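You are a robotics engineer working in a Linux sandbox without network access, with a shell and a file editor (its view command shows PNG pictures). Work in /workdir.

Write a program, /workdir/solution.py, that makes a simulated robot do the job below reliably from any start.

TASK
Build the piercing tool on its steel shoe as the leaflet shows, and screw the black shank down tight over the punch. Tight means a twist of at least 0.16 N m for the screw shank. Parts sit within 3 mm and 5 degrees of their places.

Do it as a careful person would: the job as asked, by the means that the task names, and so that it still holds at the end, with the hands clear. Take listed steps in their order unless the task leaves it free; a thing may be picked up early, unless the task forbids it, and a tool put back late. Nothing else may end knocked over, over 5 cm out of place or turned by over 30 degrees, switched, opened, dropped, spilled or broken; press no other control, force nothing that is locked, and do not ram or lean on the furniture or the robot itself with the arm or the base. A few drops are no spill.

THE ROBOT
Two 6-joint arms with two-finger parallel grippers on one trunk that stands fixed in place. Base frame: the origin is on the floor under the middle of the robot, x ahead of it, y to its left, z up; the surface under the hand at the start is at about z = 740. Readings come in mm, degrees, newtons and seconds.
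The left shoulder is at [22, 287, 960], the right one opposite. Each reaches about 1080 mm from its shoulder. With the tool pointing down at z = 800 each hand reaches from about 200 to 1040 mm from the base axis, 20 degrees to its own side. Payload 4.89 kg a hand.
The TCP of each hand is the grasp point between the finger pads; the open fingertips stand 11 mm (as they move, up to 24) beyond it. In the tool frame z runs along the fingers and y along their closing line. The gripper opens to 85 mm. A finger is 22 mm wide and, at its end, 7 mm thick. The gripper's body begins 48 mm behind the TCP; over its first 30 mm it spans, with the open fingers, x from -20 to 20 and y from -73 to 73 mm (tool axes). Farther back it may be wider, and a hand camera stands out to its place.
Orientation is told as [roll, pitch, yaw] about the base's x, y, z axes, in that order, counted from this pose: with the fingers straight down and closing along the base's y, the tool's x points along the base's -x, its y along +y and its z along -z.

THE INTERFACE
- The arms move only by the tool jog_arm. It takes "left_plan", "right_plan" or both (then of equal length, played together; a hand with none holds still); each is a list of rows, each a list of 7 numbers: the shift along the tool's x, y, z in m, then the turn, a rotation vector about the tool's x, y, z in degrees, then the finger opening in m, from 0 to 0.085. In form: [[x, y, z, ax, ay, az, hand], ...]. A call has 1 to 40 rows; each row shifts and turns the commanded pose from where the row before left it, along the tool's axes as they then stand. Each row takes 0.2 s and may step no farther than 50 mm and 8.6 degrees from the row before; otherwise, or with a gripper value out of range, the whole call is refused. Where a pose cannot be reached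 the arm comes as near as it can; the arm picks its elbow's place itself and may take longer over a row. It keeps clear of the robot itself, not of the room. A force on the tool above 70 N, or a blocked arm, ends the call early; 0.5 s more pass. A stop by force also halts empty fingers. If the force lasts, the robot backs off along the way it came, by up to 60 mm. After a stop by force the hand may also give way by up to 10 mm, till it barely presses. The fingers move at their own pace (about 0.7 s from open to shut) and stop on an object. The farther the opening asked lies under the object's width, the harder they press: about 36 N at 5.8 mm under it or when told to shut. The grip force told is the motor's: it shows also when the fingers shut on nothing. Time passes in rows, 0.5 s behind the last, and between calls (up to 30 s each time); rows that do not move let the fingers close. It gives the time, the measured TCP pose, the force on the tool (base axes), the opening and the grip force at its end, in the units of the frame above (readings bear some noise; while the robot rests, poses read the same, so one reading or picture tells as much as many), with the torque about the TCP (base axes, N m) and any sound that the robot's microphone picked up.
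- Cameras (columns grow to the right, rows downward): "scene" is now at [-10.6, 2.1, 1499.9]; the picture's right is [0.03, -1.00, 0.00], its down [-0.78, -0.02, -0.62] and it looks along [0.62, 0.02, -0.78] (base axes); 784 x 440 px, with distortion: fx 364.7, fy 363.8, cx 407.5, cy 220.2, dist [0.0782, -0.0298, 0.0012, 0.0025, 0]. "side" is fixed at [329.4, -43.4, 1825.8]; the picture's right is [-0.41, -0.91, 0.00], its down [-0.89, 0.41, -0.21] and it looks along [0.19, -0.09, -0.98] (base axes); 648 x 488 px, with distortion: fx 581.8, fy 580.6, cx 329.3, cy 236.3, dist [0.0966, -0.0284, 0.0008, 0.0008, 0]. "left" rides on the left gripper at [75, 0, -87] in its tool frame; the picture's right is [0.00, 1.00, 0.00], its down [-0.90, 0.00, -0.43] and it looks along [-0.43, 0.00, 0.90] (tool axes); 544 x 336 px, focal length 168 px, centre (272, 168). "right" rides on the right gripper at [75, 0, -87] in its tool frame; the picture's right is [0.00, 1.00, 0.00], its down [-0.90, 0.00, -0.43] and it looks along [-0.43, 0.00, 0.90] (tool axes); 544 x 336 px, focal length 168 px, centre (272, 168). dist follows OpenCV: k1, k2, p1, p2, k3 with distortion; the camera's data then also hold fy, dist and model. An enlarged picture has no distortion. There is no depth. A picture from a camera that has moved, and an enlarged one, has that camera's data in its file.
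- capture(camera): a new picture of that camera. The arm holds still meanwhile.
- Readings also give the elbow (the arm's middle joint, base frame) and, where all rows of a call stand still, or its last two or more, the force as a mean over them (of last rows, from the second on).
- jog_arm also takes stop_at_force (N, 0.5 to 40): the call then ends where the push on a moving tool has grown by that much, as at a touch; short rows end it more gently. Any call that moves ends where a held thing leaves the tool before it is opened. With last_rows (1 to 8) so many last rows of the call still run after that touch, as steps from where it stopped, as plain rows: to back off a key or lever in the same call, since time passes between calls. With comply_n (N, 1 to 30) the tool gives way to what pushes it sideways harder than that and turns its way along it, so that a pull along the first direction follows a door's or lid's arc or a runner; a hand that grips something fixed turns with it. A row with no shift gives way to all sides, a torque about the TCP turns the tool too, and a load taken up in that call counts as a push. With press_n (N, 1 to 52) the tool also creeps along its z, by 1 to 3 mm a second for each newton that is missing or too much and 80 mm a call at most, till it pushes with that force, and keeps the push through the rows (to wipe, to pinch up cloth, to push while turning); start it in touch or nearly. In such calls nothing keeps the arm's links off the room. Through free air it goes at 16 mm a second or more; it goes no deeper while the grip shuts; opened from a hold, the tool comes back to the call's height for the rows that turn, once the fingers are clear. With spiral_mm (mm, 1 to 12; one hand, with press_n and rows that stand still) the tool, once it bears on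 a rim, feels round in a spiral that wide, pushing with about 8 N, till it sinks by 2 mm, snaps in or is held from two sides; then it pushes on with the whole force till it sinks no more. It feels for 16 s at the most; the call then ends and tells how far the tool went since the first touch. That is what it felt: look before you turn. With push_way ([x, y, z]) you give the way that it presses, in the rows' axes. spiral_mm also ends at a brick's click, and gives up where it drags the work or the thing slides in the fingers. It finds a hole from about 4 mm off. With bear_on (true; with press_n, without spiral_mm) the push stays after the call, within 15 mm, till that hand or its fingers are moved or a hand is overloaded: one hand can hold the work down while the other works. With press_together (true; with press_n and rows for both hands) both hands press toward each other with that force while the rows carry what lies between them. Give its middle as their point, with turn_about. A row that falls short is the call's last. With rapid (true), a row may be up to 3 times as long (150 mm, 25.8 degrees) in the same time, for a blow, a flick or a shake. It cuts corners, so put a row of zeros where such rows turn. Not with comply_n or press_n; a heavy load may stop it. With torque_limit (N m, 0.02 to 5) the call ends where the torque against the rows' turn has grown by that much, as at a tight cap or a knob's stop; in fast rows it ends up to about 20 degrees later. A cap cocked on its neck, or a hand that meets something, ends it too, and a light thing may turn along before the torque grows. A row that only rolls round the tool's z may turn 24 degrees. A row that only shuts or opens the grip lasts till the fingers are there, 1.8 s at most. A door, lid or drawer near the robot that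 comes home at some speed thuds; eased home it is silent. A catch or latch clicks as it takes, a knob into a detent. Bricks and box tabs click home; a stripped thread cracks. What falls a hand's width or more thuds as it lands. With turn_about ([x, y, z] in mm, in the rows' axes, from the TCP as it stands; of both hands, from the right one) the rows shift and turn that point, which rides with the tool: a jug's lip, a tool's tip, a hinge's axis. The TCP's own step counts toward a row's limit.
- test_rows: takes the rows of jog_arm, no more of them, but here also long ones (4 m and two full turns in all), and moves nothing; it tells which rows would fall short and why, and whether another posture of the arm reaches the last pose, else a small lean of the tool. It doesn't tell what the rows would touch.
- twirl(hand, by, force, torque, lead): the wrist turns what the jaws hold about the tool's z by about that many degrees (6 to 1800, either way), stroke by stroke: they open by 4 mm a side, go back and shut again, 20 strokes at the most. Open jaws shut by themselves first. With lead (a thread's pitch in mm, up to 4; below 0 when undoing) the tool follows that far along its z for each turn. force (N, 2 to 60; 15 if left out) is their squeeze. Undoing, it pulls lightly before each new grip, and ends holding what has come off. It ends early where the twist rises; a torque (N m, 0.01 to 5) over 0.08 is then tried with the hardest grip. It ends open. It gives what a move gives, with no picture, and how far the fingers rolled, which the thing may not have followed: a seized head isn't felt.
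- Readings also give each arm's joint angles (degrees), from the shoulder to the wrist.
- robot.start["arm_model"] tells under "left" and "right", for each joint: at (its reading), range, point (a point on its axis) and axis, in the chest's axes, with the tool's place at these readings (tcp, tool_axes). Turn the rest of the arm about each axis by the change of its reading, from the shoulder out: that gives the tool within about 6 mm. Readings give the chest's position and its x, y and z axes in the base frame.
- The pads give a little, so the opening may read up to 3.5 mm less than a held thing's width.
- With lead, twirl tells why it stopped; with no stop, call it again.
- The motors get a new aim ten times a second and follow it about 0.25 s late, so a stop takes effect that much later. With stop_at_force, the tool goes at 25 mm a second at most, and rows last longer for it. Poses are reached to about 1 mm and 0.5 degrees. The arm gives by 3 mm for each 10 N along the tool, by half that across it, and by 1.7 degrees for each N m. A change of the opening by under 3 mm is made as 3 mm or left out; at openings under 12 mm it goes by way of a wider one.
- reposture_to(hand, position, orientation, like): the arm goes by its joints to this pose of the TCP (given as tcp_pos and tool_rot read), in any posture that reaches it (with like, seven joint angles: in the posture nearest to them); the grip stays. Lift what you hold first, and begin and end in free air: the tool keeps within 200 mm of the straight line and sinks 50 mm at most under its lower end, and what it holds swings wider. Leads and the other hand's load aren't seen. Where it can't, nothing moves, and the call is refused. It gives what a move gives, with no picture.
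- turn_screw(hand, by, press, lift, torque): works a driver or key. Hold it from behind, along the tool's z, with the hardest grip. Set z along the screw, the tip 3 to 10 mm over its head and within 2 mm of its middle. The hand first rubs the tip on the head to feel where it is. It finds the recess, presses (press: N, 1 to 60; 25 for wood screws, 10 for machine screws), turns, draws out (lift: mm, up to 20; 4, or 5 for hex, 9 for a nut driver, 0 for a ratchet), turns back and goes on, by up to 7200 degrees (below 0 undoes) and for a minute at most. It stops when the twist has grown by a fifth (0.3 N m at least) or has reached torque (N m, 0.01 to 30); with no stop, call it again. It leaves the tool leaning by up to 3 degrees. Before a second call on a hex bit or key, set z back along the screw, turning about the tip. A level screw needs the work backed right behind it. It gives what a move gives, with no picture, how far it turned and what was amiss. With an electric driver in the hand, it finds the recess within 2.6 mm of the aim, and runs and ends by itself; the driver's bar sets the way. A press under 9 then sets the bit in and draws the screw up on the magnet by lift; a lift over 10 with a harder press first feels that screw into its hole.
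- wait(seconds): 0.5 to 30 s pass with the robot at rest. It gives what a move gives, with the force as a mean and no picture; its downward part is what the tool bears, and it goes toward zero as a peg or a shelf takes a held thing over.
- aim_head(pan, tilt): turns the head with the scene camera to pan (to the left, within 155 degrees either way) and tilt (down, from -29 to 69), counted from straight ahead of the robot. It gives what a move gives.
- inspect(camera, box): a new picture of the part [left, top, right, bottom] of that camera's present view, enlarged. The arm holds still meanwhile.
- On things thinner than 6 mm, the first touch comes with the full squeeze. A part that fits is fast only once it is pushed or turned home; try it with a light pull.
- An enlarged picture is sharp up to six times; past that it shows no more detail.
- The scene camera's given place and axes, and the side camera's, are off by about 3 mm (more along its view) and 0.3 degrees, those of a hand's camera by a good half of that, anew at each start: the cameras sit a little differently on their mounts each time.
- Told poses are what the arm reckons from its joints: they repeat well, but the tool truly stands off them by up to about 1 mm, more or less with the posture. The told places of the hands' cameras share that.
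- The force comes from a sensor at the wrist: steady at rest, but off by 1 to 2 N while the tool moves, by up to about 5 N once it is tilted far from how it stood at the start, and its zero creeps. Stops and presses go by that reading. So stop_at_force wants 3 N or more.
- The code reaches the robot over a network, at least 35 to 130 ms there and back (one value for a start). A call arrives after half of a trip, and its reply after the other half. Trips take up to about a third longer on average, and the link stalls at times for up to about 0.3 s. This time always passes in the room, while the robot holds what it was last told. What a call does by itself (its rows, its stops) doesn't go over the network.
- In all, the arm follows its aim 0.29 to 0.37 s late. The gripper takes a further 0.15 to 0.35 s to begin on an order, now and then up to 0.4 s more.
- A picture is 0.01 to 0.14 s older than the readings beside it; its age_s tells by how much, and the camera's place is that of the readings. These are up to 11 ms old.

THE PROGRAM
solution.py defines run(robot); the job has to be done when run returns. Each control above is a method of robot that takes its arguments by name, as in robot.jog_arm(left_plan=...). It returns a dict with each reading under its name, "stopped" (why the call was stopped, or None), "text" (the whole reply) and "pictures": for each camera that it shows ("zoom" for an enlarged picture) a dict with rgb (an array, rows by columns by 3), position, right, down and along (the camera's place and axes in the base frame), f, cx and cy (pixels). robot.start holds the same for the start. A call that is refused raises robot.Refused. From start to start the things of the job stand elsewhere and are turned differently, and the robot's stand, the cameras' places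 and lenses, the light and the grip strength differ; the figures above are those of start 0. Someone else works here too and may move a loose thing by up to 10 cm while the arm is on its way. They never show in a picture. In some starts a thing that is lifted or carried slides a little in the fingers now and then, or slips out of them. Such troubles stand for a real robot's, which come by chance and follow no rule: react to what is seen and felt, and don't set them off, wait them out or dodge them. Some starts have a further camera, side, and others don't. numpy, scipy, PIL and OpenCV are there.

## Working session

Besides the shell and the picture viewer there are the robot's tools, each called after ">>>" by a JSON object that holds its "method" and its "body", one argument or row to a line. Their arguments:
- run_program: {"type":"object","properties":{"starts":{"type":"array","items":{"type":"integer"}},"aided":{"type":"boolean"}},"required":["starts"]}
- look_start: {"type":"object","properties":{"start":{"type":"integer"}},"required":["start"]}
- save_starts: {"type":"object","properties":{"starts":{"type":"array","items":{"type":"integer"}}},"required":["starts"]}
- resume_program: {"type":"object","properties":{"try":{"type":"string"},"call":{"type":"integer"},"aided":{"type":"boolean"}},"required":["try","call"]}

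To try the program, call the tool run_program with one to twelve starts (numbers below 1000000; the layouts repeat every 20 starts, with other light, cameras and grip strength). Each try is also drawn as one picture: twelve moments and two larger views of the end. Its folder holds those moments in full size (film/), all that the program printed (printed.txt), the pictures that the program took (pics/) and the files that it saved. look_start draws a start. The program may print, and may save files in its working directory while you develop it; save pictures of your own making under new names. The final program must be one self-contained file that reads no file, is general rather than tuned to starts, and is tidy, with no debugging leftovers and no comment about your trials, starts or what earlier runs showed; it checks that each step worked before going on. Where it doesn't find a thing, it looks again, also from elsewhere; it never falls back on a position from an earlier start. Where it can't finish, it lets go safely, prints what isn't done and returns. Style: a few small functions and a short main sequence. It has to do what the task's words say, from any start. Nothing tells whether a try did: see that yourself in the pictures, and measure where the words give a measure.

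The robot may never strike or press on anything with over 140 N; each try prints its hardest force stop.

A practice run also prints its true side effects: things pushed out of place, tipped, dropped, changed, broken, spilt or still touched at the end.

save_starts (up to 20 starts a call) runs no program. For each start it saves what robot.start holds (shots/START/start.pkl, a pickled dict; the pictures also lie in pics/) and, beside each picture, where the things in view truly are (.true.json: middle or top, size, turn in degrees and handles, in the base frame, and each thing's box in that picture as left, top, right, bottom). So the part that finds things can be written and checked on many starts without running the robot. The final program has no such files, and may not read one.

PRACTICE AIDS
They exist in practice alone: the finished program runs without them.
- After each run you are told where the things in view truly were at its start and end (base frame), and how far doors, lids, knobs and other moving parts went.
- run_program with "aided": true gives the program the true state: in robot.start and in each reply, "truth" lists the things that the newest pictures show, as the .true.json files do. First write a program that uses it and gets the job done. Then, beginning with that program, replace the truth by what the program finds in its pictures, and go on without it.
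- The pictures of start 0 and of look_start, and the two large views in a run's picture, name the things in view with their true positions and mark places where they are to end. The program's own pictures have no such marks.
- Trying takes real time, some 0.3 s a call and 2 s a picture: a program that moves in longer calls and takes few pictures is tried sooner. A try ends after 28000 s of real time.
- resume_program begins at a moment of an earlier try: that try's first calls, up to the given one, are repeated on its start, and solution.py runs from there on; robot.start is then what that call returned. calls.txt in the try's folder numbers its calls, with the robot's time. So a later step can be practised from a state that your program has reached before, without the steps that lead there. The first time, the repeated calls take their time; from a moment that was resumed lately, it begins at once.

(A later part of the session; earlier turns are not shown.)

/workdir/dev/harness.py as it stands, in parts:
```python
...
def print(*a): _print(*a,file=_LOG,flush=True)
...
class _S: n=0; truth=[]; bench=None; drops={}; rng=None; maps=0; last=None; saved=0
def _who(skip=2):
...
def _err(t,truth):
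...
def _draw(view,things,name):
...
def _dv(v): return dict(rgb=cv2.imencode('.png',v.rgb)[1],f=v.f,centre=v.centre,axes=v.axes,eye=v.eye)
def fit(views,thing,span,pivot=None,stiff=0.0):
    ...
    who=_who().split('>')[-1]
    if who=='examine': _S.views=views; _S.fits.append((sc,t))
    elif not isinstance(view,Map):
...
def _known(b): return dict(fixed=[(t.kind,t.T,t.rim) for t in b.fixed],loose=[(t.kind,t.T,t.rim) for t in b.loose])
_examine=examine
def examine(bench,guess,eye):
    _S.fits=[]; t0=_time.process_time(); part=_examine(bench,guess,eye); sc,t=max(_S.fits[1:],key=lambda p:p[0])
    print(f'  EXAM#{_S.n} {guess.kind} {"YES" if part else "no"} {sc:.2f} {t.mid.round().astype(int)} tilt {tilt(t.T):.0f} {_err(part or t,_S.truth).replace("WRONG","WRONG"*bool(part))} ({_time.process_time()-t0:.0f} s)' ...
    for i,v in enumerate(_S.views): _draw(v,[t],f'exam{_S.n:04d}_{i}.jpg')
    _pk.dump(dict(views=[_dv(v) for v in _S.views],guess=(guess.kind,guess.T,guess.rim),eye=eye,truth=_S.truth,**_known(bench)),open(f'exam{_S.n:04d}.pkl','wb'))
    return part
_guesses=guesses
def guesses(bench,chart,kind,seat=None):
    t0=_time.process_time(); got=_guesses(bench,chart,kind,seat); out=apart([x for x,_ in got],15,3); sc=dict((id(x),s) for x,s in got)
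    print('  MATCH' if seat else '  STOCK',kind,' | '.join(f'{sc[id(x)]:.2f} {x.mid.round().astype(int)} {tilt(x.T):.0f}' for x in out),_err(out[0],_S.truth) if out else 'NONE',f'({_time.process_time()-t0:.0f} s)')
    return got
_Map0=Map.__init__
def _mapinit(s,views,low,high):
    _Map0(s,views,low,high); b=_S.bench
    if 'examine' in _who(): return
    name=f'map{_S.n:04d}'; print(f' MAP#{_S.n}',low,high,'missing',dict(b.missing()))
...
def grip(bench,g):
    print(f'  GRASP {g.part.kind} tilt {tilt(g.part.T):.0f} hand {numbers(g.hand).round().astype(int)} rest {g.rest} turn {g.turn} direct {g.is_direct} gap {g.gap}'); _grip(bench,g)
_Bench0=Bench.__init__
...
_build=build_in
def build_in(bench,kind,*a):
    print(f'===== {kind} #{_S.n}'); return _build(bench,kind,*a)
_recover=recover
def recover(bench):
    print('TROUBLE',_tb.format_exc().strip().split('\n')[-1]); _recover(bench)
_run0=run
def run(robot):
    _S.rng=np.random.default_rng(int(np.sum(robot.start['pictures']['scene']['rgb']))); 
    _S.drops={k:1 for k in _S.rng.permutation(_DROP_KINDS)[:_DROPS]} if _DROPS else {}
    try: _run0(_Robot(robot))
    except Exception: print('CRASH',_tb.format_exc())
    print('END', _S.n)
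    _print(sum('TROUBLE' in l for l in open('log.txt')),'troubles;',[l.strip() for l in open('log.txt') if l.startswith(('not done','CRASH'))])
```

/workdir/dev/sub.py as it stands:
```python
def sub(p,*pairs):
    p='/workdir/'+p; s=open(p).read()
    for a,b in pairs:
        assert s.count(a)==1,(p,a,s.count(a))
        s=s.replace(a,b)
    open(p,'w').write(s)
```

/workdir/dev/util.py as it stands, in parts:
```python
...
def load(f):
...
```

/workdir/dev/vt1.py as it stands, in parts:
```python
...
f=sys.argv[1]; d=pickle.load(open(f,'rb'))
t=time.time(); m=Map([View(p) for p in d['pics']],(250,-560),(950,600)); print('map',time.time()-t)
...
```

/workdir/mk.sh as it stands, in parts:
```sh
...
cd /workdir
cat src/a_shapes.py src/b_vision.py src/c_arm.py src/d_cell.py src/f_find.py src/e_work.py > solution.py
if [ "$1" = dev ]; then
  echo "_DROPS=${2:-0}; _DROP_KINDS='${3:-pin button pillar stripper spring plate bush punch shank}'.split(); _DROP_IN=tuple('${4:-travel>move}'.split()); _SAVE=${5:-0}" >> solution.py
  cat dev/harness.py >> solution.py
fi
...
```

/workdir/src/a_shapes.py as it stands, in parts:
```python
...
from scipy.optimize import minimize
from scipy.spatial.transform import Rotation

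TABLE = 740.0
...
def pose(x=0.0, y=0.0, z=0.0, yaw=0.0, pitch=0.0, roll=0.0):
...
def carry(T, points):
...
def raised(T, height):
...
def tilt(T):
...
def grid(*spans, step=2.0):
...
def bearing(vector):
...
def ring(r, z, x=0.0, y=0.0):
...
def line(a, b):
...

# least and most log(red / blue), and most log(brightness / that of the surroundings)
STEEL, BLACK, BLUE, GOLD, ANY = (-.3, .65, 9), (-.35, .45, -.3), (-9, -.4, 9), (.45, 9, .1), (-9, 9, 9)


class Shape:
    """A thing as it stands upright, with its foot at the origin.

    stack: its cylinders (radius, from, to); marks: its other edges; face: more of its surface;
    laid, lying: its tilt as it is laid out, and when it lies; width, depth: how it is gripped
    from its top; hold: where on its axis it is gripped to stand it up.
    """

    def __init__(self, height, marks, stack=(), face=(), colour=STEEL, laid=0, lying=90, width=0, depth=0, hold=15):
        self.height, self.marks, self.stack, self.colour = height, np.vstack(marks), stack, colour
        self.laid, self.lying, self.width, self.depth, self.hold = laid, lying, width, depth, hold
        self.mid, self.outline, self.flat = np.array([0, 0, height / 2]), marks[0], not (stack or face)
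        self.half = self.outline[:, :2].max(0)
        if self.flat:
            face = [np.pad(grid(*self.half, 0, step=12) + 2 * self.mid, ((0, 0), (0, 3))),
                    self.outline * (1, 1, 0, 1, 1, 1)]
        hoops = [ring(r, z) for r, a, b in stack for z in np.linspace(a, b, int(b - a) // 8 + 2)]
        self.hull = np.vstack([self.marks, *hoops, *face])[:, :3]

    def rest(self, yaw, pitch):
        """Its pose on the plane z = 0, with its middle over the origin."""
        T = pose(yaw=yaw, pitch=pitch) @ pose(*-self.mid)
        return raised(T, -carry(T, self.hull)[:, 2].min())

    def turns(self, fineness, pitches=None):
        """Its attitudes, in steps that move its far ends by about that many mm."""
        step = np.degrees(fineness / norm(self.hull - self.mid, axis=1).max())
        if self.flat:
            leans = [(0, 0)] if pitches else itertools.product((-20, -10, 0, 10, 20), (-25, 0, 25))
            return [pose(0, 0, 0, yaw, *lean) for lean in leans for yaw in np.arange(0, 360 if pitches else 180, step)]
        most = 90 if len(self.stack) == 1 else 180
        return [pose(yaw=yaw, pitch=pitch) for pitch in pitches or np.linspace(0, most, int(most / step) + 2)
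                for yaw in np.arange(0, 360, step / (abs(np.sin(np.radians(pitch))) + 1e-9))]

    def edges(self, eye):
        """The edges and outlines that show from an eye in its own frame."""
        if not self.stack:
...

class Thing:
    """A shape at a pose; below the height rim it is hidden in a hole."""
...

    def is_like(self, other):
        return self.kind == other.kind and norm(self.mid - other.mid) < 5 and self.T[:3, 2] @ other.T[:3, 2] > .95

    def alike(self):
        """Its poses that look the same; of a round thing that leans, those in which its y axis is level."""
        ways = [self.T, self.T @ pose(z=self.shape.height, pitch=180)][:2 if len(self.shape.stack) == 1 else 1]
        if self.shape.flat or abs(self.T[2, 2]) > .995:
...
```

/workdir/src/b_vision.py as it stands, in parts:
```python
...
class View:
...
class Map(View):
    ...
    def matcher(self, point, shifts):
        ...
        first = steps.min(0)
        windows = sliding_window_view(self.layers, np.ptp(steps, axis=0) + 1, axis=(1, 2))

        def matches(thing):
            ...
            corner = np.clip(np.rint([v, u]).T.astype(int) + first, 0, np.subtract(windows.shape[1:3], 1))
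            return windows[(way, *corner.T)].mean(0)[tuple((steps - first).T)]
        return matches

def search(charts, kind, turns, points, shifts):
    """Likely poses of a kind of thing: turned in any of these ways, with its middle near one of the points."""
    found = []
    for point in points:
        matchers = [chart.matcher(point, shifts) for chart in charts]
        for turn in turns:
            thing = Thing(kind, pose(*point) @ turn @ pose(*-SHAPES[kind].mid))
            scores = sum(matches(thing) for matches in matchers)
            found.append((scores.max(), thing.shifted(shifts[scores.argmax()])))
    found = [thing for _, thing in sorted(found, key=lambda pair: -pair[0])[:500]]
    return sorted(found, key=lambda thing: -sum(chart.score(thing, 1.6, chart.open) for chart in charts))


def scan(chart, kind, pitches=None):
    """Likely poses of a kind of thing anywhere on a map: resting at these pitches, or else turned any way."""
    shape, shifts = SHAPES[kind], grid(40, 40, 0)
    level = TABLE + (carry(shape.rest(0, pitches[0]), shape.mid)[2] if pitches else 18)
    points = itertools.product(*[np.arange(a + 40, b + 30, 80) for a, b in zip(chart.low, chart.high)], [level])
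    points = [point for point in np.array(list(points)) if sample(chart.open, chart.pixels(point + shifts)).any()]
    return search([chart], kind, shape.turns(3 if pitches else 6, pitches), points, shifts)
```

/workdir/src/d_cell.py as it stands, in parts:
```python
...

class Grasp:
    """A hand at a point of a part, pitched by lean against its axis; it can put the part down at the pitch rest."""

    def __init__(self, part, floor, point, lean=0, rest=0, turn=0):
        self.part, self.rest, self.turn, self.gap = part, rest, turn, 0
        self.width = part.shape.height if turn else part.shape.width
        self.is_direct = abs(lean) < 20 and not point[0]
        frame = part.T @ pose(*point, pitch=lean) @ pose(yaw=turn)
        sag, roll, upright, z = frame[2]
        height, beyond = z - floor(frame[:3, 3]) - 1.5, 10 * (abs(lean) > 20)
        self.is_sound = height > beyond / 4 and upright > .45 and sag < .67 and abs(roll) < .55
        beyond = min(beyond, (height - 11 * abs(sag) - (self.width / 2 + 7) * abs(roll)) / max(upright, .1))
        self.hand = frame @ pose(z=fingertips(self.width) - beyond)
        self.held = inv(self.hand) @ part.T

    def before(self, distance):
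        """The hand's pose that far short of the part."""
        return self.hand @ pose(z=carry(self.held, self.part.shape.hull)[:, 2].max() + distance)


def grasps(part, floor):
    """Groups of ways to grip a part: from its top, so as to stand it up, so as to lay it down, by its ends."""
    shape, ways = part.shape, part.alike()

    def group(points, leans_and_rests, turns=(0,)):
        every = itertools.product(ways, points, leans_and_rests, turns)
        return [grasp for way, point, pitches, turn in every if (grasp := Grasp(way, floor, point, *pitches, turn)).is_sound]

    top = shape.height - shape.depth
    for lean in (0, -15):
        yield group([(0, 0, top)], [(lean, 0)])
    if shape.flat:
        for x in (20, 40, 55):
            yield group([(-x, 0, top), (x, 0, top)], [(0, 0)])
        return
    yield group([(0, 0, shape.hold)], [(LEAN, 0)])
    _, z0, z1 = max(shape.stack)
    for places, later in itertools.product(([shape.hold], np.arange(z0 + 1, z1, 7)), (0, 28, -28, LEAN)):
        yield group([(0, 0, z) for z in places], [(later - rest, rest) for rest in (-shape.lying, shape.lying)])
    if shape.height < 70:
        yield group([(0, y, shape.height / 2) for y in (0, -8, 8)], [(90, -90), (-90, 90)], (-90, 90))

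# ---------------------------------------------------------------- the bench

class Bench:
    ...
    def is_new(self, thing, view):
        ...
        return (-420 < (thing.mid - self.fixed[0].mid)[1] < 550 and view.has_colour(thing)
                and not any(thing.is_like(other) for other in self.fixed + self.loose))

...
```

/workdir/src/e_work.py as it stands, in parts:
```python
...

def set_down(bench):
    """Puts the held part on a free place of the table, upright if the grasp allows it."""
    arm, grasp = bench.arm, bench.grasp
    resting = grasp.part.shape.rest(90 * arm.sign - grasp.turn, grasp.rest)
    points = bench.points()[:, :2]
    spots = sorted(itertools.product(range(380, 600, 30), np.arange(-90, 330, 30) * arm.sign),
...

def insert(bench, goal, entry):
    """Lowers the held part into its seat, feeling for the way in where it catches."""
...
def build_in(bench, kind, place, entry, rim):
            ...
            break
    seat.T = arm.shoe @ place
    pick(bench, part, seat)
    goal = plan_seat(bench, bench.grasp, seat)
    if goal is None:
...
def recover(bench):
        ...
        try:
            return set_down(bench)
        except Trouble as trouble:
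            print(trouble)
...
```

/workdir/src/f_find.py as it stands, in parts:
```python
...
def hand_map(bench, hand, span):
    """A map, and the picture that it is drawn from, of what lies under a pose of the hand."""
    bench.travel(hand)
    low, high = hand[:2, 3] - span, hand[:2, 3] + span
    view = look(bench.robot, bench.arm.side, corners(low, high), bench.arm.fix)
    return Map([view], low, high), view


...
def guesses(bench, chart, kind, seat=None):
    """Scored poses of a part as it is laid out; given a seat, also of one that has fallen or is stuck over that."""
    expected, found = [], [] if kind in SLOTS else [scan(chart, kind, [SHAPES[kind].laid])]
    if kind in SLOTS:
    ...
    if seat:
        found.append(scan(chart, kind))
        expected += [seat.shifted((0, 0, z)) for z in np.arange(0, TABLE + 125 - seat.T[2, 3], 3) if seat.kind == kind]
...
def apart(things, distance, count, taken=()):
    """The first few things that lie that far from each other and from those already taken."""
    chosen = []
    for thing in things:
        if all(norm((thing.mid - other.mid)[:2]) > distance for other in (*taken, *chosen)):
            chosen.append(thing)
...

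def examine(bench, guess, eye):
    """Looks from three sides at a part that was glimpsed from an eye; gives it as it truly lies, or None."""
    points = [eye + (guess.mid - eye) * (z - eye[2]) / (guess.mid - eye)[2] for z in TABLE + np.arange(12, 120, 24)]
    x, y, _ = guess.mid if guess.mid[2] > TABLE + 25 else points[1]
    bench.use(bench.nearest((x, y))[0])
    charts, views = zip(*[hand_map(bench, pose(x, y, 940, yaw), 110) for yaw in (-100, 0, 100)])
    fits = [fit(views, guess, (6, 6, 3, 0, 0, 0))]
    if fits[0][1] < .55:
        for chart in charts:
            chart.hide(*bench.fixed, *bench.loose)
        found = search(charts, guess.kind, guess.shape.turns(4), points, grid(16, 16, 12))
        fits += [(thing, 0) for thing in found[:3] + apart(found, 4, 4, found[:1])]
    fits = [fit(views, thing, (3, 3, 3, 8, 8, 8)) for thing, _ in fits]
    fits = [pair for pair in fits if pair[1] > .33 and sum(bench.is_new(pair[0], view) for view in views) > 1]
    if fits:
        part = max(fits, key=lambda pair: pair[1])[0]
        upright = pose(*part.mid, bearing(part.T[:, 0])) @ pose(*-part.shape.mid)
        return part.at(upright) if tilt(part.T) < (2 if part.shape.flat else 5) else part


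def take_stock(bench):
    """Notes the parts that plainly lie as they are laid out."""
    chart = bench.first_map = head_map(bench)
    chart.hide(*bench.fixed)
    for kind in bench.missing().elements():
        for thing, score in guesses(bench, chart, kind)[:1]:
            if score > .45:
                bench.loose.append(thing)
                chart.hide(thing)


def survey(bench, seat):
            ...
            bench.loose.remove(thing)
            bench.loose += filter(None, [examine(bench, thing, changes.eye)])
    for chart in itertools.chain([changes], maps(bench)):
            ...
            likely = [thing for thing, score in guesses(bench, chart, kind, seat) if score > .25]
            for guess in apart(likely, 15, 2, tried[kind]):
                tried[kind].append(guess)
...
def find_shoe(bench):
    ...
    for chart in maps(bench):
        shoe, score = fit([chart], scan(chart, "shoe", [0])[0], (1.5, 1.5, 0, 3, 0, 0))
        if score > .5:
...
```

View /tmp/m.png

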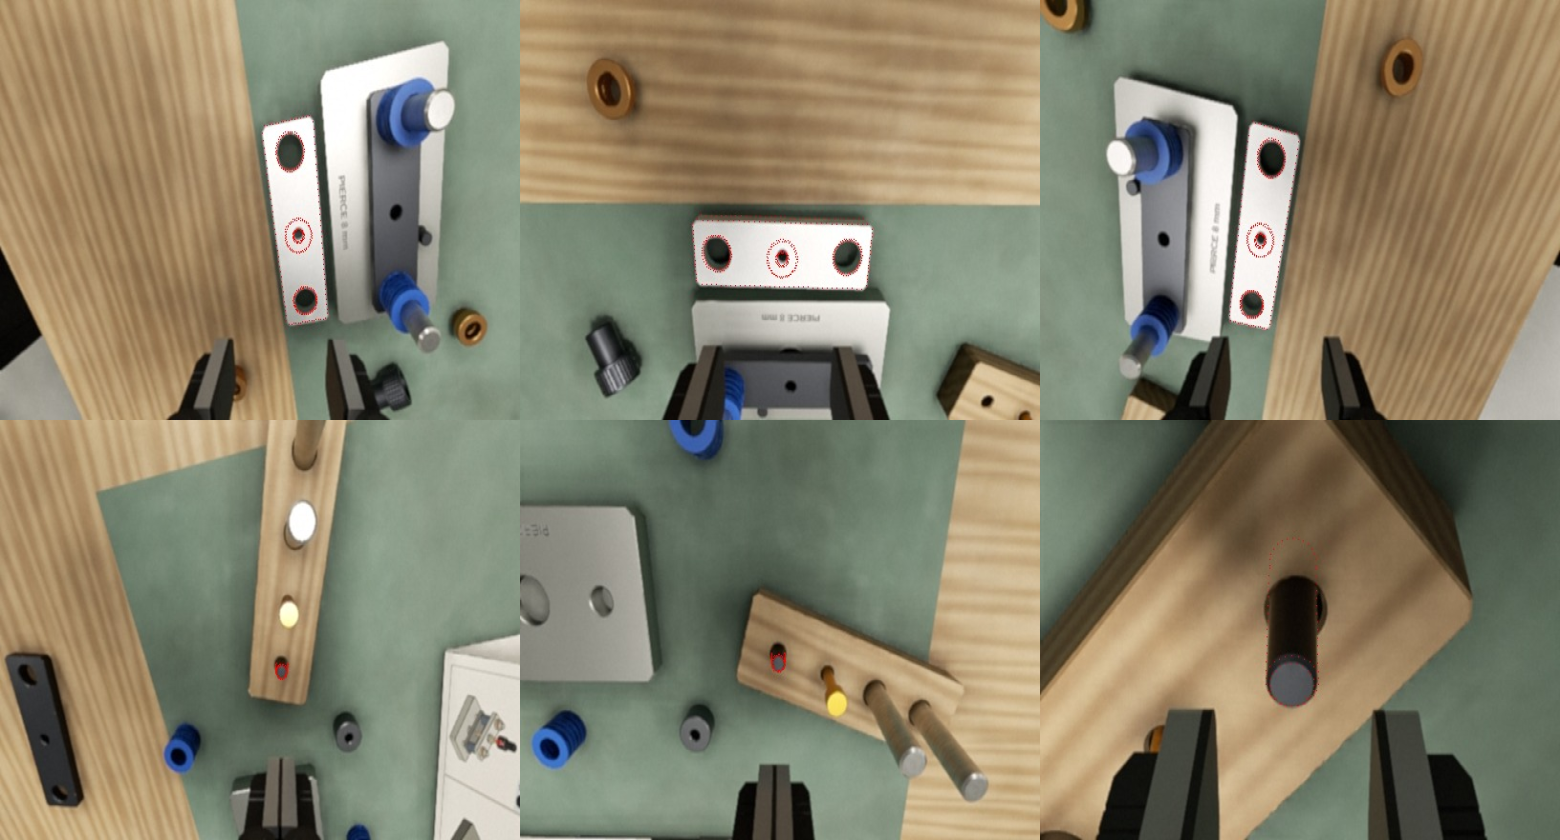

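```bash
cd /workdir; cat > /tmp/e.py <<'E'
exec(open('dev/sub.py').read())
s=open('src/a_shapes.py').read()
i=s.index('# least and most log'); j=s.index('class Thing:')
s=s[:i]+'''# least and most log(red / blue), and most log(brightness / that of the surroundings)
STEEL, BLACK, BLUE, GOLD, ANY = (-.3, .65, 9), (-.35, .7, -.3), (-9, -.4, 9), (.45, 9, .1), (-9, 9, 9)


class Shape:
    """A thing as it stands upright, with its foot at the origin.

    marks: its edges; hull: points on its surface; depth: how far below its top it is gripped;
    hold: how far above its foot it is gripped to stand it up; laid: its tilt as it is laid out.
    """
    flat = two_way = False

    def __init__(self, height, marks, surface, colour=STEEL, depth=0, hold=15, laid=0):
        self.height, self.mid, self.marks = height, np.array([0, 0, height / 2]), np.vstack(marks)
        self.hull = np.vstack([self.marks[:, :3], surface])
        self.colour, self.depth, self.hold, self.laid = colour, depth, hold, laid
        self.radius = norm(self.hull - self.mid, axis=1).max()

    def resting(self, turn):
        """Its pose on the plane z = 0, with its middle over the origin."""
        T = turn @ pose(*-self.mid)
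        return raised(T, -carry(T, self.hull)[:, 2].min())

    def edges(self, eye):
        """The edges and outlines that show from an eye in its own frame."""
        return self.marks


class Round(Shape):
    """A stack of cylinders (radius, from, to); lying is its tilt when it lies."""

    def __init__(self, height, stack, marks, lying=90, **more):
        hoops = [ring(r, z)[:, :3] for r, a, b in stack for z in np.linspace(a, b, int(b - a) // 8 + 2)]
        super().__init__(height, marks, np.vstack(hoops), **more)
        self.stack, self.lying, self.two_way = stack, lying, len(stack) == 1

    def turns(self, fineness, as_laid=False):
        """Its attitudes, in steps that move its far ends by about that many mm."""
        step, most = np.degrees(fineness / self.radius), 90 if self.two_way else 180
        pitches = [self.laid] if as_laid else np.linspace(0, most, int(most / step) + 2)
        return [pose(yaw=yaw, pitch=pitch) for pitch in pitches
                for yaw in np.arange(0, 360, step / (abs(np.sin(np.radians(pitch))) + 1e-9))]

    def edges(self, eye):
        edges = [self.marks]
        for r, z0, z1 in self.stack:
            edges += [ring(r, z0), ring(r, z1)]
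            if norm(eye[:2]) > r:
                for a in np.radians(bearing(eye)) + np.arccos(r / norm(eye[:2])) * np.array([-1, 1]):
                    edges.append(line(*[(r * np.cos(a), r * np.sin(a), z) for z in (z0, z1)]))
        edges = np.vstack(edges)
        sight = eye - edges[:, :3]
        rays = edges[:, :3] + np.geomspace(1, 50, 12)[:, None, None] * sight / norm(sight, axis=1)[:, None]
        radius, z = np.hypot(rays[..., 0], rays[..., 1]), rays[..., 2]
        hidden = np.any([(radius < r - .1) & (z > z0) & (z < z1) for r, z0, z1 in self.stack], axis=(0, 1))
        return edges[~hidden]


class Slab(Shape):
    """A box that reaches x and y to either side, with bores (radius, x, y) and the edges of a boss on it."""
    flat = True

    def __init__(self, x, y, height, bores, boss=(), **more):
        self.half, self.two_way = np.array([x, y]), not boss
        self.rims = [outline(x, y, z) for z in (0, height)]
        self.holes = [np.vstack([bore(r, z, *place) for r, *place in bores]) for z in (0, height)]
        self.corners = np.vstack([line((a, b, 0), (a, b, height)) for a in (-x, x) for b in (-y, y)])
        surface = np.r_[grid(x, y, 0, step=12) + (0, 0, height), self.rims[0][:, :3]]
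        super().__init__(height, [self.rims[1], self.holes[1], *boss], surface, **more)

    def turns(self, fineness, as_laid=False):
        step = np.degrees(fineness / self.radius)
        rolls = np.linspace(0, 180 if self.two_way else 360, 4 * int(90 / step / 10 + .5) // (1 + self.two_way) + 1)[:-1]
        leans = [(0, 0)] if as_laid else itertools.product(np.linspace(0, 90, int(30 / step) + 1), rolls)
        return [pose(0, 0, 0, yaw, pitch, roll) for pitch, roll in leans
                for yaw in np.arange(0, 360, step / max(.3, np.cos(np.radians(pitch))))]

    def edges(self, eye):
        facing = np.cross(eye - self.rims[0][:, :3], self.rims[0][:, 3:])[:, 2] > 20
        edges = [np.r_[self.rims[0], self.holes[0]] if eye[2] < -20 else self.rims[0][facing],
                 self.marks if eye[2] > self.height + 20 else self.rims[1][facing]]
        if abs(eye[2]) < norm(eye) / 3:
            edges.append(self.corners[(self.corners[:, :2] * eye[:2] > self.half ** 2).any(1)])
        return np.vstack(edges)


SHAPES = {
    "leaflet": Shape(0, [line((0, -210, 0), (0, 210, 0))] + [line((0, y, 0), (30, y, 60)) for y in (-210, 210)],
                     [(x, y, 2 * x) for x in range(0, 140, 7) for y in range(-210, 211, 6)]),
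    "shoe": Slab(49.5, 87.5, 25, [(13.85, 0, 0), (8.25, 0, 55), (8.25, 0, -55), (5.25, 31, -26)]),
    "block": Slab(90.5, 27.5, 30, [(8.6, -63, 0), (8.6, -21, 0), (4.6, 21, 0), (5.6, 63, 0)], colour=ANY),
    "stripper": Slab(69.5, 18.5, 12, [(8.4, -55, 0), (8.4, 55, 0), (4.5, 0, 0)], depth=9.5),
    "plate": Slab(73.5, 21.5, 14, [(11.25, -55, 0), (11.25, 55, 0)], [ring(12.5, 21), ring(11.5, 22), bore(4.25, 22)],
                  depth=11.5),
    "pin": Round(30, [(5, .8, 29.2)], [ring(4.2, 0), ring(4.2, 30)], colour=BLACK, depth=11),
    "button": Round(24, [(13.5, .8, 23.2)], [ring(12.7, 0), ring(12.7, 24), bore(4.25, 0), bore(4.25, 24)], depth=11),
    "pillar": Round(113, [(8, 1.5, 111.5)], [ring(6.5, 0), ring(6.5, 113)], depth=26, hold=53),
    "spring": Round(32, [(15, 0, 32)], [ring(8.5, 0), ring(8.5, 32)], colour=BLUE, depth=18, hold=17),
    "bush": Round(23, [(11, .8, 13), (15, 13, 22.2)], [ring(10.2, 0), ring(14.2, 23), bore(8.3, 0), bore(8.3, 23)],
                  colour=GOLD, depth=9, hold=17),
    "punch": Round(74, [(4, .5, 62), (7, 62, 73.2)], [ring(6.2, 74)], 87, colour=GOLD, depth=11, hold=63),
    "shank": Round(48, [(18, 1, 21), (12.5, 22, 46)], [ring(10.5, 48), ring(12.5, 0)], 102,
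                   colour=BLACK, depth=40, hold=16, laid=102.1),
}


'''+s[j:]
s=s.replace("[:2 if len(self.shape.stack) == 1 else 1]","[:1 + self.shape.two_way]")
open('src/a_shapes.py','w').write(s)

s=open('src/b_vision.py').read()
i=s.index('def search(')
s=s[:i]+'''def search(charts, kind, turns, points, shifts):
    """Likely poses of a kind of thing: turned in any of these ways, with its middle near one of the points."""
    found = []
    for point in points:
        matchers = [chart.matcher(point, shifts) for chart in charts]
        for turn in turns:
            thing = Thing(kind, pose(*point) @ turn @ pose(*-SHAPES[kind].mid))
            scores = sum(matches(thing) for matches in matchers)
            found.append((scores.max(), thing.shifted(shifts[scores.argmax()])))
    found = [thing for _, thing in sorted(found, key=lambda pair: -pair[0])[:500]]
    return sorted(found, key=lambda thing: -sum(chart.score(thing, 1.6, chart.open) for chart in charts))


def scan(chart, kind, as_laid=True):
    """Likely poses of a kind of thing anywhere on a map: as it is laid out, or else turned any way."""
    shape, shifts = SHAPES[kind], grid(40, 40, 0)
    level = TABLE + (carry(shape.resting(pose(pitch=shape.laid)), shape.mid)[2] if as_laid else 18)
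    points = itertools.product(*[np.arange(a + 40, b + 30, 80) for a, b in zip(chart.low, chart.high)], [level])
    points = [point for point in np.array(list(points)) if sample(chart.open, chart.pixels(point + shifts)).any()]
    return search([chart], kind, shape.turns(3.5 if as_laid else 7, as_laid), points, shifts)
'''
open('src/b_vision.py','w').write(s)

s=open('src/d_cell.py').read()
i=s.index('class Grasp:'); j=s.index('# ---------------------------------------------------------------- the bench')
s=s[:i]+'''class Grasp:
    """A hand at a point of a part; with the hand at that pitch, the part is turned as in rest and can be put down."""

    def __init__(self, part, floor, point, pitch=0, rest=np.eye(4)):
        self.part, self.rest, self.gap = part, rest, 0
        self.width = np.ptp(carry(rest, part.shape.hull)[:, 1])
        from_top = abs(pitch) < 20 and tilt(rest) == 0
        self.is_direct = from_top and not point[0]
        frame = part.T @ pose(*point) @ inv(rest) @ pose(pitch=pitch)
        sag, roll, upright, z = frame[2]
        height, beyond = z - floor(frame[:3, 3]) - 1.5, 0 if from_top else 10
        self.is_sound = height > beyond / 4 and upright > .45 and sag < .67 and abs(roll) < .55
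        beyond = min(beyond, (height - 11 * abs(sag) - (self.width / 2 + 7) * abs(roll)) / max(upright, .1))
        self.hand = frame @ pose(z=fingertips(self.width) - beyond)
        self.held = inv(self.hand) @ part.T

    def before(self, distance):
        """The hand's pose that far short of the part."""
        return self.hand @ pose(z=min(30, carry(self.held, self.part.shape.hull)[:, 2].max()) + distance)


def grasps(part, floor):
    """Groups of ways to grip a part: from its top, so as to stand it up, and so as to turn it or move it."""
    shape, ways = part.shape, part.alike()

    def group(points, pitch, rests=(np.eye(4),)):
        every = (Grasp(way, floor, point, pitch, rest) for way in ways for point in points for rest in rests)
        return [grasp for grasp in every if grasp.is_sound]

    top = shape.height - shape.depth
    sideways = [pose(yaw=yaw, pitch=pitch) for yaw in (-90, 90) for pitch in (-90, 90)]
    for pitch in (0, -15):
        yield group([(0, 0, top)], pitch)
    for x in (20, 40) if shape.flat else ():
        yield group([(-x, 0, top), (x, 0, top)], 0)
    yield group([(0, 0, shape.hold)], LEAN)
    if shape.flat:
        yield group([shape.mid], LEAN, [pose(pitch=-90)])
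        yield group([(0, 0, shape.hull[:, 2].max() / 2)], LEAN, sideways)
        return
    _, z0, z1 = max(shape.stack)
    for places, pitch in itertools.product(([shape.hold], np.arange(z0 + 1, z1, 7)), (0, 28, -28, LEAN)):
        yield group([(0, 0, z) for z in places], pitch, [pose(pitch=-shape.lying), pose(pitch=shape.lying)])
    if shape.height < 70:
        yield group([(0, y, shape.height / 2) for y in (0, -8, 8)], 0, sideways)


'''+s[j:]
open('src/d_cell.py','w').write(s)

s=open('src/f_find.py').read()
i=s.index('def examine('); j=s.index('def take_stock')
s=s[:i]+'''def examine(bench, guess, eye):
    """Looks from three sides for a part that was glimpsed from an eye; gives it as it truly lies, or None."""
    points = [eye + (guess.mid - eye) * (z - eye[2]) / (guess.mid - eye)[2] for z in TABLE + np.arange(14, 125, 26)]
    middle = guess.mid if guess.mid[2] > TABLE + 25 else points[1]
    bench.use(bench.nearest(middle)[0])
    charts = [hand_map(bench, pose(*middle[:2], 940, yaw), 100) for yaw in (-100, 0, 100)]
    for chart in charts:
        chart.hide(*bench.fixed, *bench.loose)
    found = search(charts, guess.kind, guess.shape.turns(5), points, grid(16, 16, 14))
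    found = [thing for thing in found if thing.hull()[:, 2].min() > TABLE - 12 and bench.is_new(thing, charts[1])]
    likely = apart(found, 6, 8)
    if guess.rim and charts[1].score(fit(charts, guess, (3, 3, 3, 0, 0, 0))[0]) > .3:
        likely.insert(0, guess)
    return measure(bench, likely) if likely else None


def measure(bench, likely):
    """Looks closely from three sides; gives the best fit of these poses of a part, or None."""
    first, views = likely[0], []
    bench.use(bench.nearest(first.mid)[0])
    for yaw in (100, 0, -100):
        bench.travel(pose(*first.mid[:2], max(920, first.mid[2] + 100), yaw))
        views.append(bench.arm.look_at(first, 20))
    fits = [fit(views, thing, (4, 4, 4, *[0 if thing.rim else 15] * 3)) for thing in likely]
    for part, score in sorted(fits, key=lambda pair: -pair[1]):
        if score > .3 and part.hull()[:, 2].min() > TABLE - 3 and any(bench.is_new(part, view) for view in views):
            upright = pose(*part.mid, bearing(part.T[:, 0])) @ pose(*-part.shape.mid)
            return part.at(upright) if tilt(part.T) < (2 if part.shape.flat else 5) else part


'''+s[j:]
open('src/f_find.py','w').write(s)
sub('src/f_find.py',
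('''    """A map, and the picture that it is drawn from, of what lies under a pose of the hand."""
''',''),
('''    view = look(bench.robot, bench.arm.side, corners(low, high), bench.arm.fix)
    return Map([view], low, high), view
''','''    return Map([look(bench.robot, bench.arm.side, corners(low, high), bench.arm.fix)], low, high)
'''),
('200)[0]','200)'),
('[scan(chart, kind, [SHAPES[kind].laid])]','[scan(chart, kind)]'),
('found.append(scan(chart, kind))','found.append(scan(chart, kind, as_laid=False))'),
('scan(chart, "shoe", [0])','scan(chart, "shoe")'),
('examine(bench, thing, changes.eye)','measure(bench, [thing])'),
('''    """The first few things that lie that far from each other and from those already taken."""''','''    """The first few things that differ by that distance from each other and from those already taken."""'''),
('''all(norm((thing.mid - other.mid)[:2]) > distance for''','''all(thing.distance(other) > distance for'''),
('''apart(likely, 15, 2, tried[kind])''','''apart(likely, 30, 2, tried[kind])'''),
)
sub('src/a_shapes.py',
('''    def is_like(self, other):
        return self.kind == other.kind and norm(self.mid - other.mid) < 5 and self.T[:3, 2] @ other.T[:3, 2] > .95
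''','''    def distance(self, other):
        """How far their middles are apart, and up to 10 mm more for how their axes differ."""
        a, b = self.T[:3, 2], other.T[:3, 2]
        return norm(self.mid - other.mid) + 5 * min(norm(a - b), norm(a + b) if self.shape.two_way else 2)
'''))
sub('src/d_cell.py',
('''not any(thing.is_like(other) for other in self.fixed + self.loose))''','''all(thing.distance(other) > 7 for other in self.fixed + self.loose if other.kind == thing.kind))'''))
sub('src/e_work.py',
('''    resting = grasp.part.shape.rest(90 * arm.sign - grasp.turn, grasp.rest)
''','''    resting = grasp.part.shape.resting(pose(yaw=90 * arm.sign) @ grasp.rest)
'''),
('''def insert(bench, goal, entry):''','''def drag(bench, part):
    """Draws a part that cannot be gripped towards open ground, with the shut fingers pressed on it."""
    arm, hull, others = bench.arm, part.hull(), KDTree(bench.points(but=part)[:, :2])
    way = max((pose(yaw=yaw)[:3, 0] for yaw in range(0, 360, 15)),
              key=lambda way: sum(others.query((hull + way * far)[:, :2])[0].min() for far in (15, 30, 60)))
    top = hull[norm((hull - part.mid)[:, :2], axis=1) < 25, 2].max() + fingertips(0)
    hands = [pose(*part.mid[:2] + aside, top, yaw) for aside in grid(6, 6, step=6) for yaw in range(-150, 180, 30)]
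    hand = bench.choose(hands, hands, 0, .5, but=part)
    if hand is None:
        raise Trouble(f"the {part.kind} is out of reach")
    arm.gap = 0
    bench.travel(raised(hand, 25))
    bench.loose.remove(part)
    arm.move(raised(hand, -8), step=2, stop_at_force=5)
    arm.move(pose(*way * 60) @ arm.T, step=5, press_n=14)
    arm.move(raised(arm.T, 30), step=10)


def insert(bench, goal, entry):'''),
('''            break
    seat.T = arm.shoe @ place
''','''            break
    else:
        bench.use(bench.nearest(part.mid)[0])
        return drag(bench, part)
    seat.T = arm.shoe @ place
'''),
('''        set_down(bench)
        return False
''','''        return set_down(bench)
'''),
)
sub('src/a_shapes.py',('from scipy.spatial.transform','from scipy.spatial import KDTree\nfrom scipy.spatial.transform'))
s=open('dev/harness.py').read()
i=s.index('_examine=examine'); j=s.index('_guesses=guesses')
s=s[:i]+'''_examine=examine
def examine(bench,guess,eye):
    t0=_time.process_time(); _S.wide=[]; part=_examine(bench,guess,eye); print(f'  examine took {_time.process_time()-t0:.0f} s')
    _pk.dump(dict(maps=_S.wide,guess=(guess.kind,guess.T,guess.rim),eye=eye,truth=_S.truth,**_known(bench)),open(f'wide{_S.n:04d}.pkl','wb'))
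    return part
_measure=measure
def measure(bench,likely):
    _S.fits=[]; part=_measure(bench,likely); sc,t=max(_S.fits,key=lambda p:p[0]); t=part or t
    print(f'  EXAM#{_S.n} {t.kind} {"YES" if part else "no"} {sc:.2f} {t.mid.round().astype(int)} tilt {tilt(t.T):.0f} {_err(t,_S.truth).replace("WRONG","WRONG"*bool(part))}',' '.join(f'{s:.2f}@{tilt(x.T):.0f}' for s,x in _S.fits))
    for i,v in enumerate(_S.views): _draw(v,[t],f'exam{_S.n:04d}_{i}.jpg')
    _pk.dump(dict(views=[_dv(v) for v in _S.views],likely=[(t.kind,t.T,t.rim) for t in likely],truth=_S.truth,**_known(bench)),open(f'exam{_S.n:04d}.pkl','wb'))
    return part
'''+s[j:]
s=s.replace("if who=='examine': _S.views","if who=='measure': _S.views").replace("if 'examine' in _who(): return","if 'examine' in _who(): return _S.wide.append(dict(views=[_dv(v) for v in views],low=low,high=high,truth=[]))")
s=s.replace("rest {g.rest} turn {g.turn}","rest {tilt(g.rest):.0f} width {g.width:.0f}").replace("gap {g.gap}","gap {g.gap:.0f}")
open('dev/harness.py','w').write(s)
E
python3 /tmp/e.py; cat > /tmp/t.py <<'E'
exec(open('dev/vlib.py').read())
for kind in ('plate','stripper','bush'):
    s=SHAPES[kind]; print([len(s.turns(f)) for f in (5,7)],len(s.turns(3.5,True)))
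    for a in ((0,0),(15,0),(45,0),(90,0),(0,90),(0,180),(6,180),(0,30),(0,60),(0,140)):
        p=Thing(kind,pose(500,0,TABLE)@s.resting(pose(0,0,0,30,*a)))
        print(kind,a,[len(g) for g in grasps(p,lambda x:TABLE)],end=' | ')
    print()
E
python3 /tmp/t.py; python3 dev/vt11.py runs/010_start{1,2,6,7,14,15}/survey1.pkl runs/008_start{3,5}/survey1.pkl
```

```text
[4096, 2200] 137
plate (0, 0) [2, 2, 4, 4, 2, 0, 0] | plate (15, 0) [2, 2, 4, 4, 1, 0, 0] | plate (45, 0) [1, 1, 2, 2, 1, 0, 0] | plate (90, 0) [0, 0, 0, 0, 1, 1, 4] | plate (0, 90) [0, 0, 0, 0, 0, 0, 4] | plate (0, 180) [0, 0, 0, 0, 0, 2, 0] | plate (6, 180) [0, 0, 0, 0, 0, 2, 0] | plate (0, 30) [2, 2, 4, 4, 0, 0, 0] | plate (0, 60) [0, 0, 0, 0, 0, 0, 4] | plate (0, 140) [0, 0, 0, 0, 0, 0, 0] | 
[1940, 1032] 129
stripper (0, 0) [2, 2, 4, 4, 2, 2, 0] | stripper (15, 0) [2, 2, 4, 4, 1, 1, 0] | stripper (45, 0) [1, 1, 2, 2, 1, 1, 0] | stripper (90, 0) [0, 0, 0, 0, 2, 2, 8] | stripper (0, 90) [0, 0, 0, 0, 0, 0, 8] | stripper (0, 180) [2, 2, 4, 4, 2, 2, 0] | stripper (6, 180) [2, 2, 4, 4, 1, 2, 0] | stripper (0, 30) [2, 2, 4, 4, 0, 2, 0] | stripper (0, 60) [0, 0, 0, 0, 0, 0, 8] | stripper (0, 140) [0, 0, 0, 0, 0, 0, 0] | 
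[184, 100] 1
bush (0, 0) [24, 24, 24, 0, 0, 24, 24, 0, 0, 48, 48, 0] | bush (15, 0) [2, 2, 1, 0, 0, 1, 1, 0, 0, 2, 2, 0] | bush (45, 0) [1, 1, 1, 1, 1, 1, 1, 2, 2, 2, 2, 0] | bush (90, 0) [0, 0, 1, 2, 2, 2, 2, 4, 4, 4, 4, 12] | bush (0, 90) [0, 0, 1, 2, 2, 2, 2, 4, 4, 4, 4, 12] | bush (0, 180) [0, 0, 0, 0, 0, 24, 24, 0, 0, 24, 24, 0] | bush (6, 180) [0, 0, 0, 0, 0, 1, 2, 0, 0, 1, 2, 0] | bush (0, 30) [2, 1, 1, 1, 1, 1, 1, 2, 2, 2, 2, 0] | bush (0, 60) [1, 1, 1, 2, 2, 1, 1, 4, 4, 2, 2, 12] | bush (0, 140) [0, 0, 0, 1, 1, 1, 1, 2, 2, 2, 2, 0] | 
010_start1/survey1.pkl shoe 0.86/? leaf [224. -78.] blo 0.61/? pla 0.86/9 str 0.87/7 sha 0.67/11 spr 0.90/7 spr 0.89/8 bus 0.78/13 bus 0.72/10 but 0.82/7 pil 0.49/9 pil 0.41/9 pun 0.55/9 pin 0.68/10 53s
010_start2/survey1.pkl shoe 0.86/? leaf [202. -10.] blo 0.60/? pla 0.73/9 str 0.88/9 sha 0.43/9 spr 0.89/10 spr 0.87/9 bus 0.74/9 bus 0.69/9 but 0.74/10 pil 0.68/9 pil 0.65/9 pun 0.57/10 pin 0.65/10 63s
010_start6/survey1.pkl shoe 0.87/? leaf [198. -44.] blo 0.59/? pla 0.78/2 str 0.87/3 sha 0.49/2 spr 0.89/4 spr 0.87/4 bus 0.77/3 bus 0.64/2 but 0.83/4 pil 0.64/5 pil 0.59/5 pun 0.51/5 pin 0.60/5 80s
010_start7/survey1.pkl shoe 0.87/? leaf [214.   0.] blo 0.59/? pla 0.78/3 str 0.76/3 sha 0.54/3 spr 0.90/3 spr 0.88/2 bus 0.77/3 bus 0.77/2 but 0.86/2 pil 0.61/2 pil 0.50/3 pun 0.55/3 pin 0.65/3 56s
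010_start14/survey1.pkl shoe 0.85/? leaf [216.  40.] blo 0.61/? pla 0.80/4 str 0.83/4 sha 0.66/4 spr 0.93/4 spr 0.87/4 bus 0.76/4 bus 0.73/3 but 0.86/4 pil 0.49/4 pil 0.47/4 pun 0.56/4 pin 0.73/5 52s
010_start15/survey1.pkl shoe 0.88/? leaf [212.  24.] blo 0.60/? pla 0.83/3 str 0.84/2 sha 0.50/3 spr 0.93/1 spr 0.84/3 bus 0.81/4 bus 0.75/3 but 0.80/2 pil 0.52/2 pil 0.40/2 pun 0.54/2 pin 0.70/2 50s
008_start3/survey1.pkl shoe 0.84/? leaf [224. -60.] blo 0.58/? pla 0.84/1 str 0.80/1 sha 0.40/451 spr 0.89/1 spr 0.87/1 bus 0.79/2 bus 0.75/1 but 0.83/2 pil 0.43/2 pil 0.43/2 pun 0.56/2 pin 0.71/2 65s
008_start5/survey1.pkl shoe 0.82/? leaf [186. -76.] blo 0.59/? pla 0.82/8 str 0.81/6 sha 0.64/8 spr 0.90/6 spr 0.88/7 bus 0.80/9 bus 0.76/7 but 0.81/6 pil 0.66/6 pil 0.31/6 pun 0.50/7 pin 0.61/7 62s
```

```bash
cd /workdir; cat > /tmp/e.py <<'E'
exec(open('dev/sub.py').read())
sub('src/d_cell.py',('min(30, carry(self.held, self.part.shape.hull)[:, 2].max()) + distance','carry(self.held, self.part.shape.hull)[:, 2].max() + distance'))
sub('src/f_find.py',('if score > .45:','if score > (.28 if thing.rim else .45):'))
sub('src/b_vision.py',
('''np.ptp(steps, axis=0) + 1, axis=(1, 2))
''','''np.ptp(steps, axis=0) + 1, axis=(1, 2))[..., ::2, ::2]
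'''),
('[tuple((steps - first).T)]','[tuple((steps - first).T // 2)]'))
sub('dev/harness.py',
('''    print(f'===== {kind} #{_S.n}'); return _build(bench,kind,*a)
''','''    print(f'===== {kind} #{_S.n}')
    _pk.dump(dict(offset=bench.offset,arms=[(a.fix,a.shoe,a.gap) for a in bench.arms],arm=bench.arm and bench.arm.side,**_known(bench)),open(f'state{_S.n:04d}.pkl','wb'))
    if not _S.saved: _S.saved=1; _pk.dump(dict(rgb=cv2.imencode('.png',bench.first_map.rgb)[1],open=np.packbits(bench.first_map.open),shape=bench.first_map.open.shape),open('first.pkl','wb'))
    return _build(bench,kind,*a)
_begin=begin
def begin(bench):
    if not _RESUME: return _begin(bench)
    d=_pk.load(open(f'/workdir/runs/{_RESUME[0]}/state{_RESUME[1]:04d}.pkl','rb')); f=_pk.load(open(f'/workdir/runs/{_RESUME[0]}/first.pkl','rb')); _S.n=_RESUME[1]
    bench.offset=d['offset']; bench.fixed=[Thing(*k) for k in d['fixed']]; bench.loose=[Thing(*k) for k in d['loose']]
    for a,v in zip(bench.arms,d['arms']):
        a.fix,a.shoe,a.gap=v
        if a.side==d['arm']: bench.arm=a
    class F: rgb=cv2.imdecode(f['rgb'],1); open=np.unpackbits(f['open'])[:f['shape'][0]*f['shape'][1]].reshape(f['shape'])
    bench.first_map=F; return True
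'''),
('''    _S.rng=np.random.default_rng(int(np.sum(robot.start['pictures']['scene']['rgb']))); 
''','''    if _RESUME:
        d=_pk.load(open(f'/workdir/runs/{_RESUME[0]}/state{_RESUME[1]:04d}.pkl','rb')); del STEPS[:len(d['fixed'])-2]
        s0=_pk.load(open('/workdir/shots/0/start.pkl','rb'))
        for k in ('arm_model','chest position'): robot.start.setdefault(k,s0[k])
    _S.rng=np.random.default_rng(_SEED if _RESUME else _SEED+int(np.sum(robot.start['pictures']['scene']['rgb']))); 
'''))
sub('mk.sh',('_SAVE=${5:-0}"','_SAVE=${5:-0}; _RESUME=${RESUME:-None}; _SEED=${SEED:-0}"'))
E
python3 /tmp/e.py; ls shots | head -3; ./mk.sh dev 4;  python3 dev/vt11.py runs/010_start2/survey1.pkl; wc -l runs/015_start26/calls.txt; grep END runs/015_start26/log.txt
```

```text
0
1
10
1204 solution.py
010_start2/survey1.pkl shoe 0.86/? leaf [202. -10.] blo 0.60/? pla 0.73/9 str 0.88/9 sha 0.43/9 spr 0.89/10 spr 0.87/9 bus 0.74/9 bus 0.69/9 but 0.74/10 pil 0.68/9 pil 0.65/9 pun 0.57/10 pin 0.66/10 38s
440 runs/015_start26/calls.txt
END 440
```

>>> {"method": "run_program", "body": {
  "starts": [26],
  "aided": true
}}

```text
start 26: the program ran to its end; ended at 1074 s after 614 calls; force stops 0; side effects: none; picture: runs/016_start26/film.png
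truly, at the start (base frame, mm): die button middle [773.0, 193.0, 752.0], turned -128.0 degrees; stop pin middle [713.0, 266.0, 775.0], turned -108.0 degrees; stripper plate middle [448.0, 243.0, 746.0], turned 77.0 degrees; guide pillar middle [753.0, 386.0, 802.0], turned -108.0 degrees; die spring middle [780.0, 67.0, 756.0], turned 108.0 degrees; guide bush middle [509.0, -57.0, 751.0], turned 5.0 degrees; guide pillar middle [740.0, 346.0, 802.0], turned -108.0 degrees; die spring middle [596.0, 211.0, 756.0], turned -134.0 degrees; guide bush middle [776.0, -43.0, 751.0], turned 125.0 degrees; punch plate middle [642.0, -227.0, 751.0], turned -50.0 degrees; piercing punch middle [727.0, 306.0, 783.0], turned -108.0 degrees; screw shank middle [684.0, -97.0, 757.0], turned -154.0 degrees; pillar block middle [733.0, 326.0, 755.0], turned -108.0 degrees; die shoe middle [685.0, 75.0, 753.0], turned -90.0 degrees; stripper spring middle [635.0, -395.0, 752.0], turned -90.0 degrees; barrel nut middle [725.0, -385.0, 768.0], turned -90.0 degrees
truly, at the end (base frame, mm): die button middle [685.0, 75.0, 767.0], turned -57.0 degrees; stop pin middle [716.0, 49.0, 766.0], turned -174.0 degrees; stripper plate middle [685.0, 75.0, 785.0], turned 90.0 degrees; guide pillar middle [685.0, 131.0, 802.0], turned -110.0 degrees; die spring middle [685.0, 20.0, 807.0], turned 140.0 degrees; guide bush middle [685.0, 21.0, 835.0], turned 0.0 degrees; guide pillar middle [685.0, 21.0, 802.0], turned -119.0 degrees; die spring middle [685.0, 130.0, 807.0], turned -139.0 degrees; guide bush middle [685.0, 131.0, 835.0], turned -145.0 degrees; punch plate middle [685.0, 77.0, 834.0], turned -90.0 degrees; piercing punch middle [685.0, 76.0, 820.0], turned -106.0 degrees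; screw shank middle [685.0, 77.0, 861.0], turned 136.0 degrees; clamp ring middle [515.0, 855.0, 748.0], turned -70.0 degrees; core pin middle [615.0, 789.0, 779.0], turned -90.0 degrees; flanged casing middle [515.0, 980.0, 757.0], turned -90.0 degrees; pin block middle [615.0, 810.0, 753.0], turned -90.0 degrees
6 troubles; []
```

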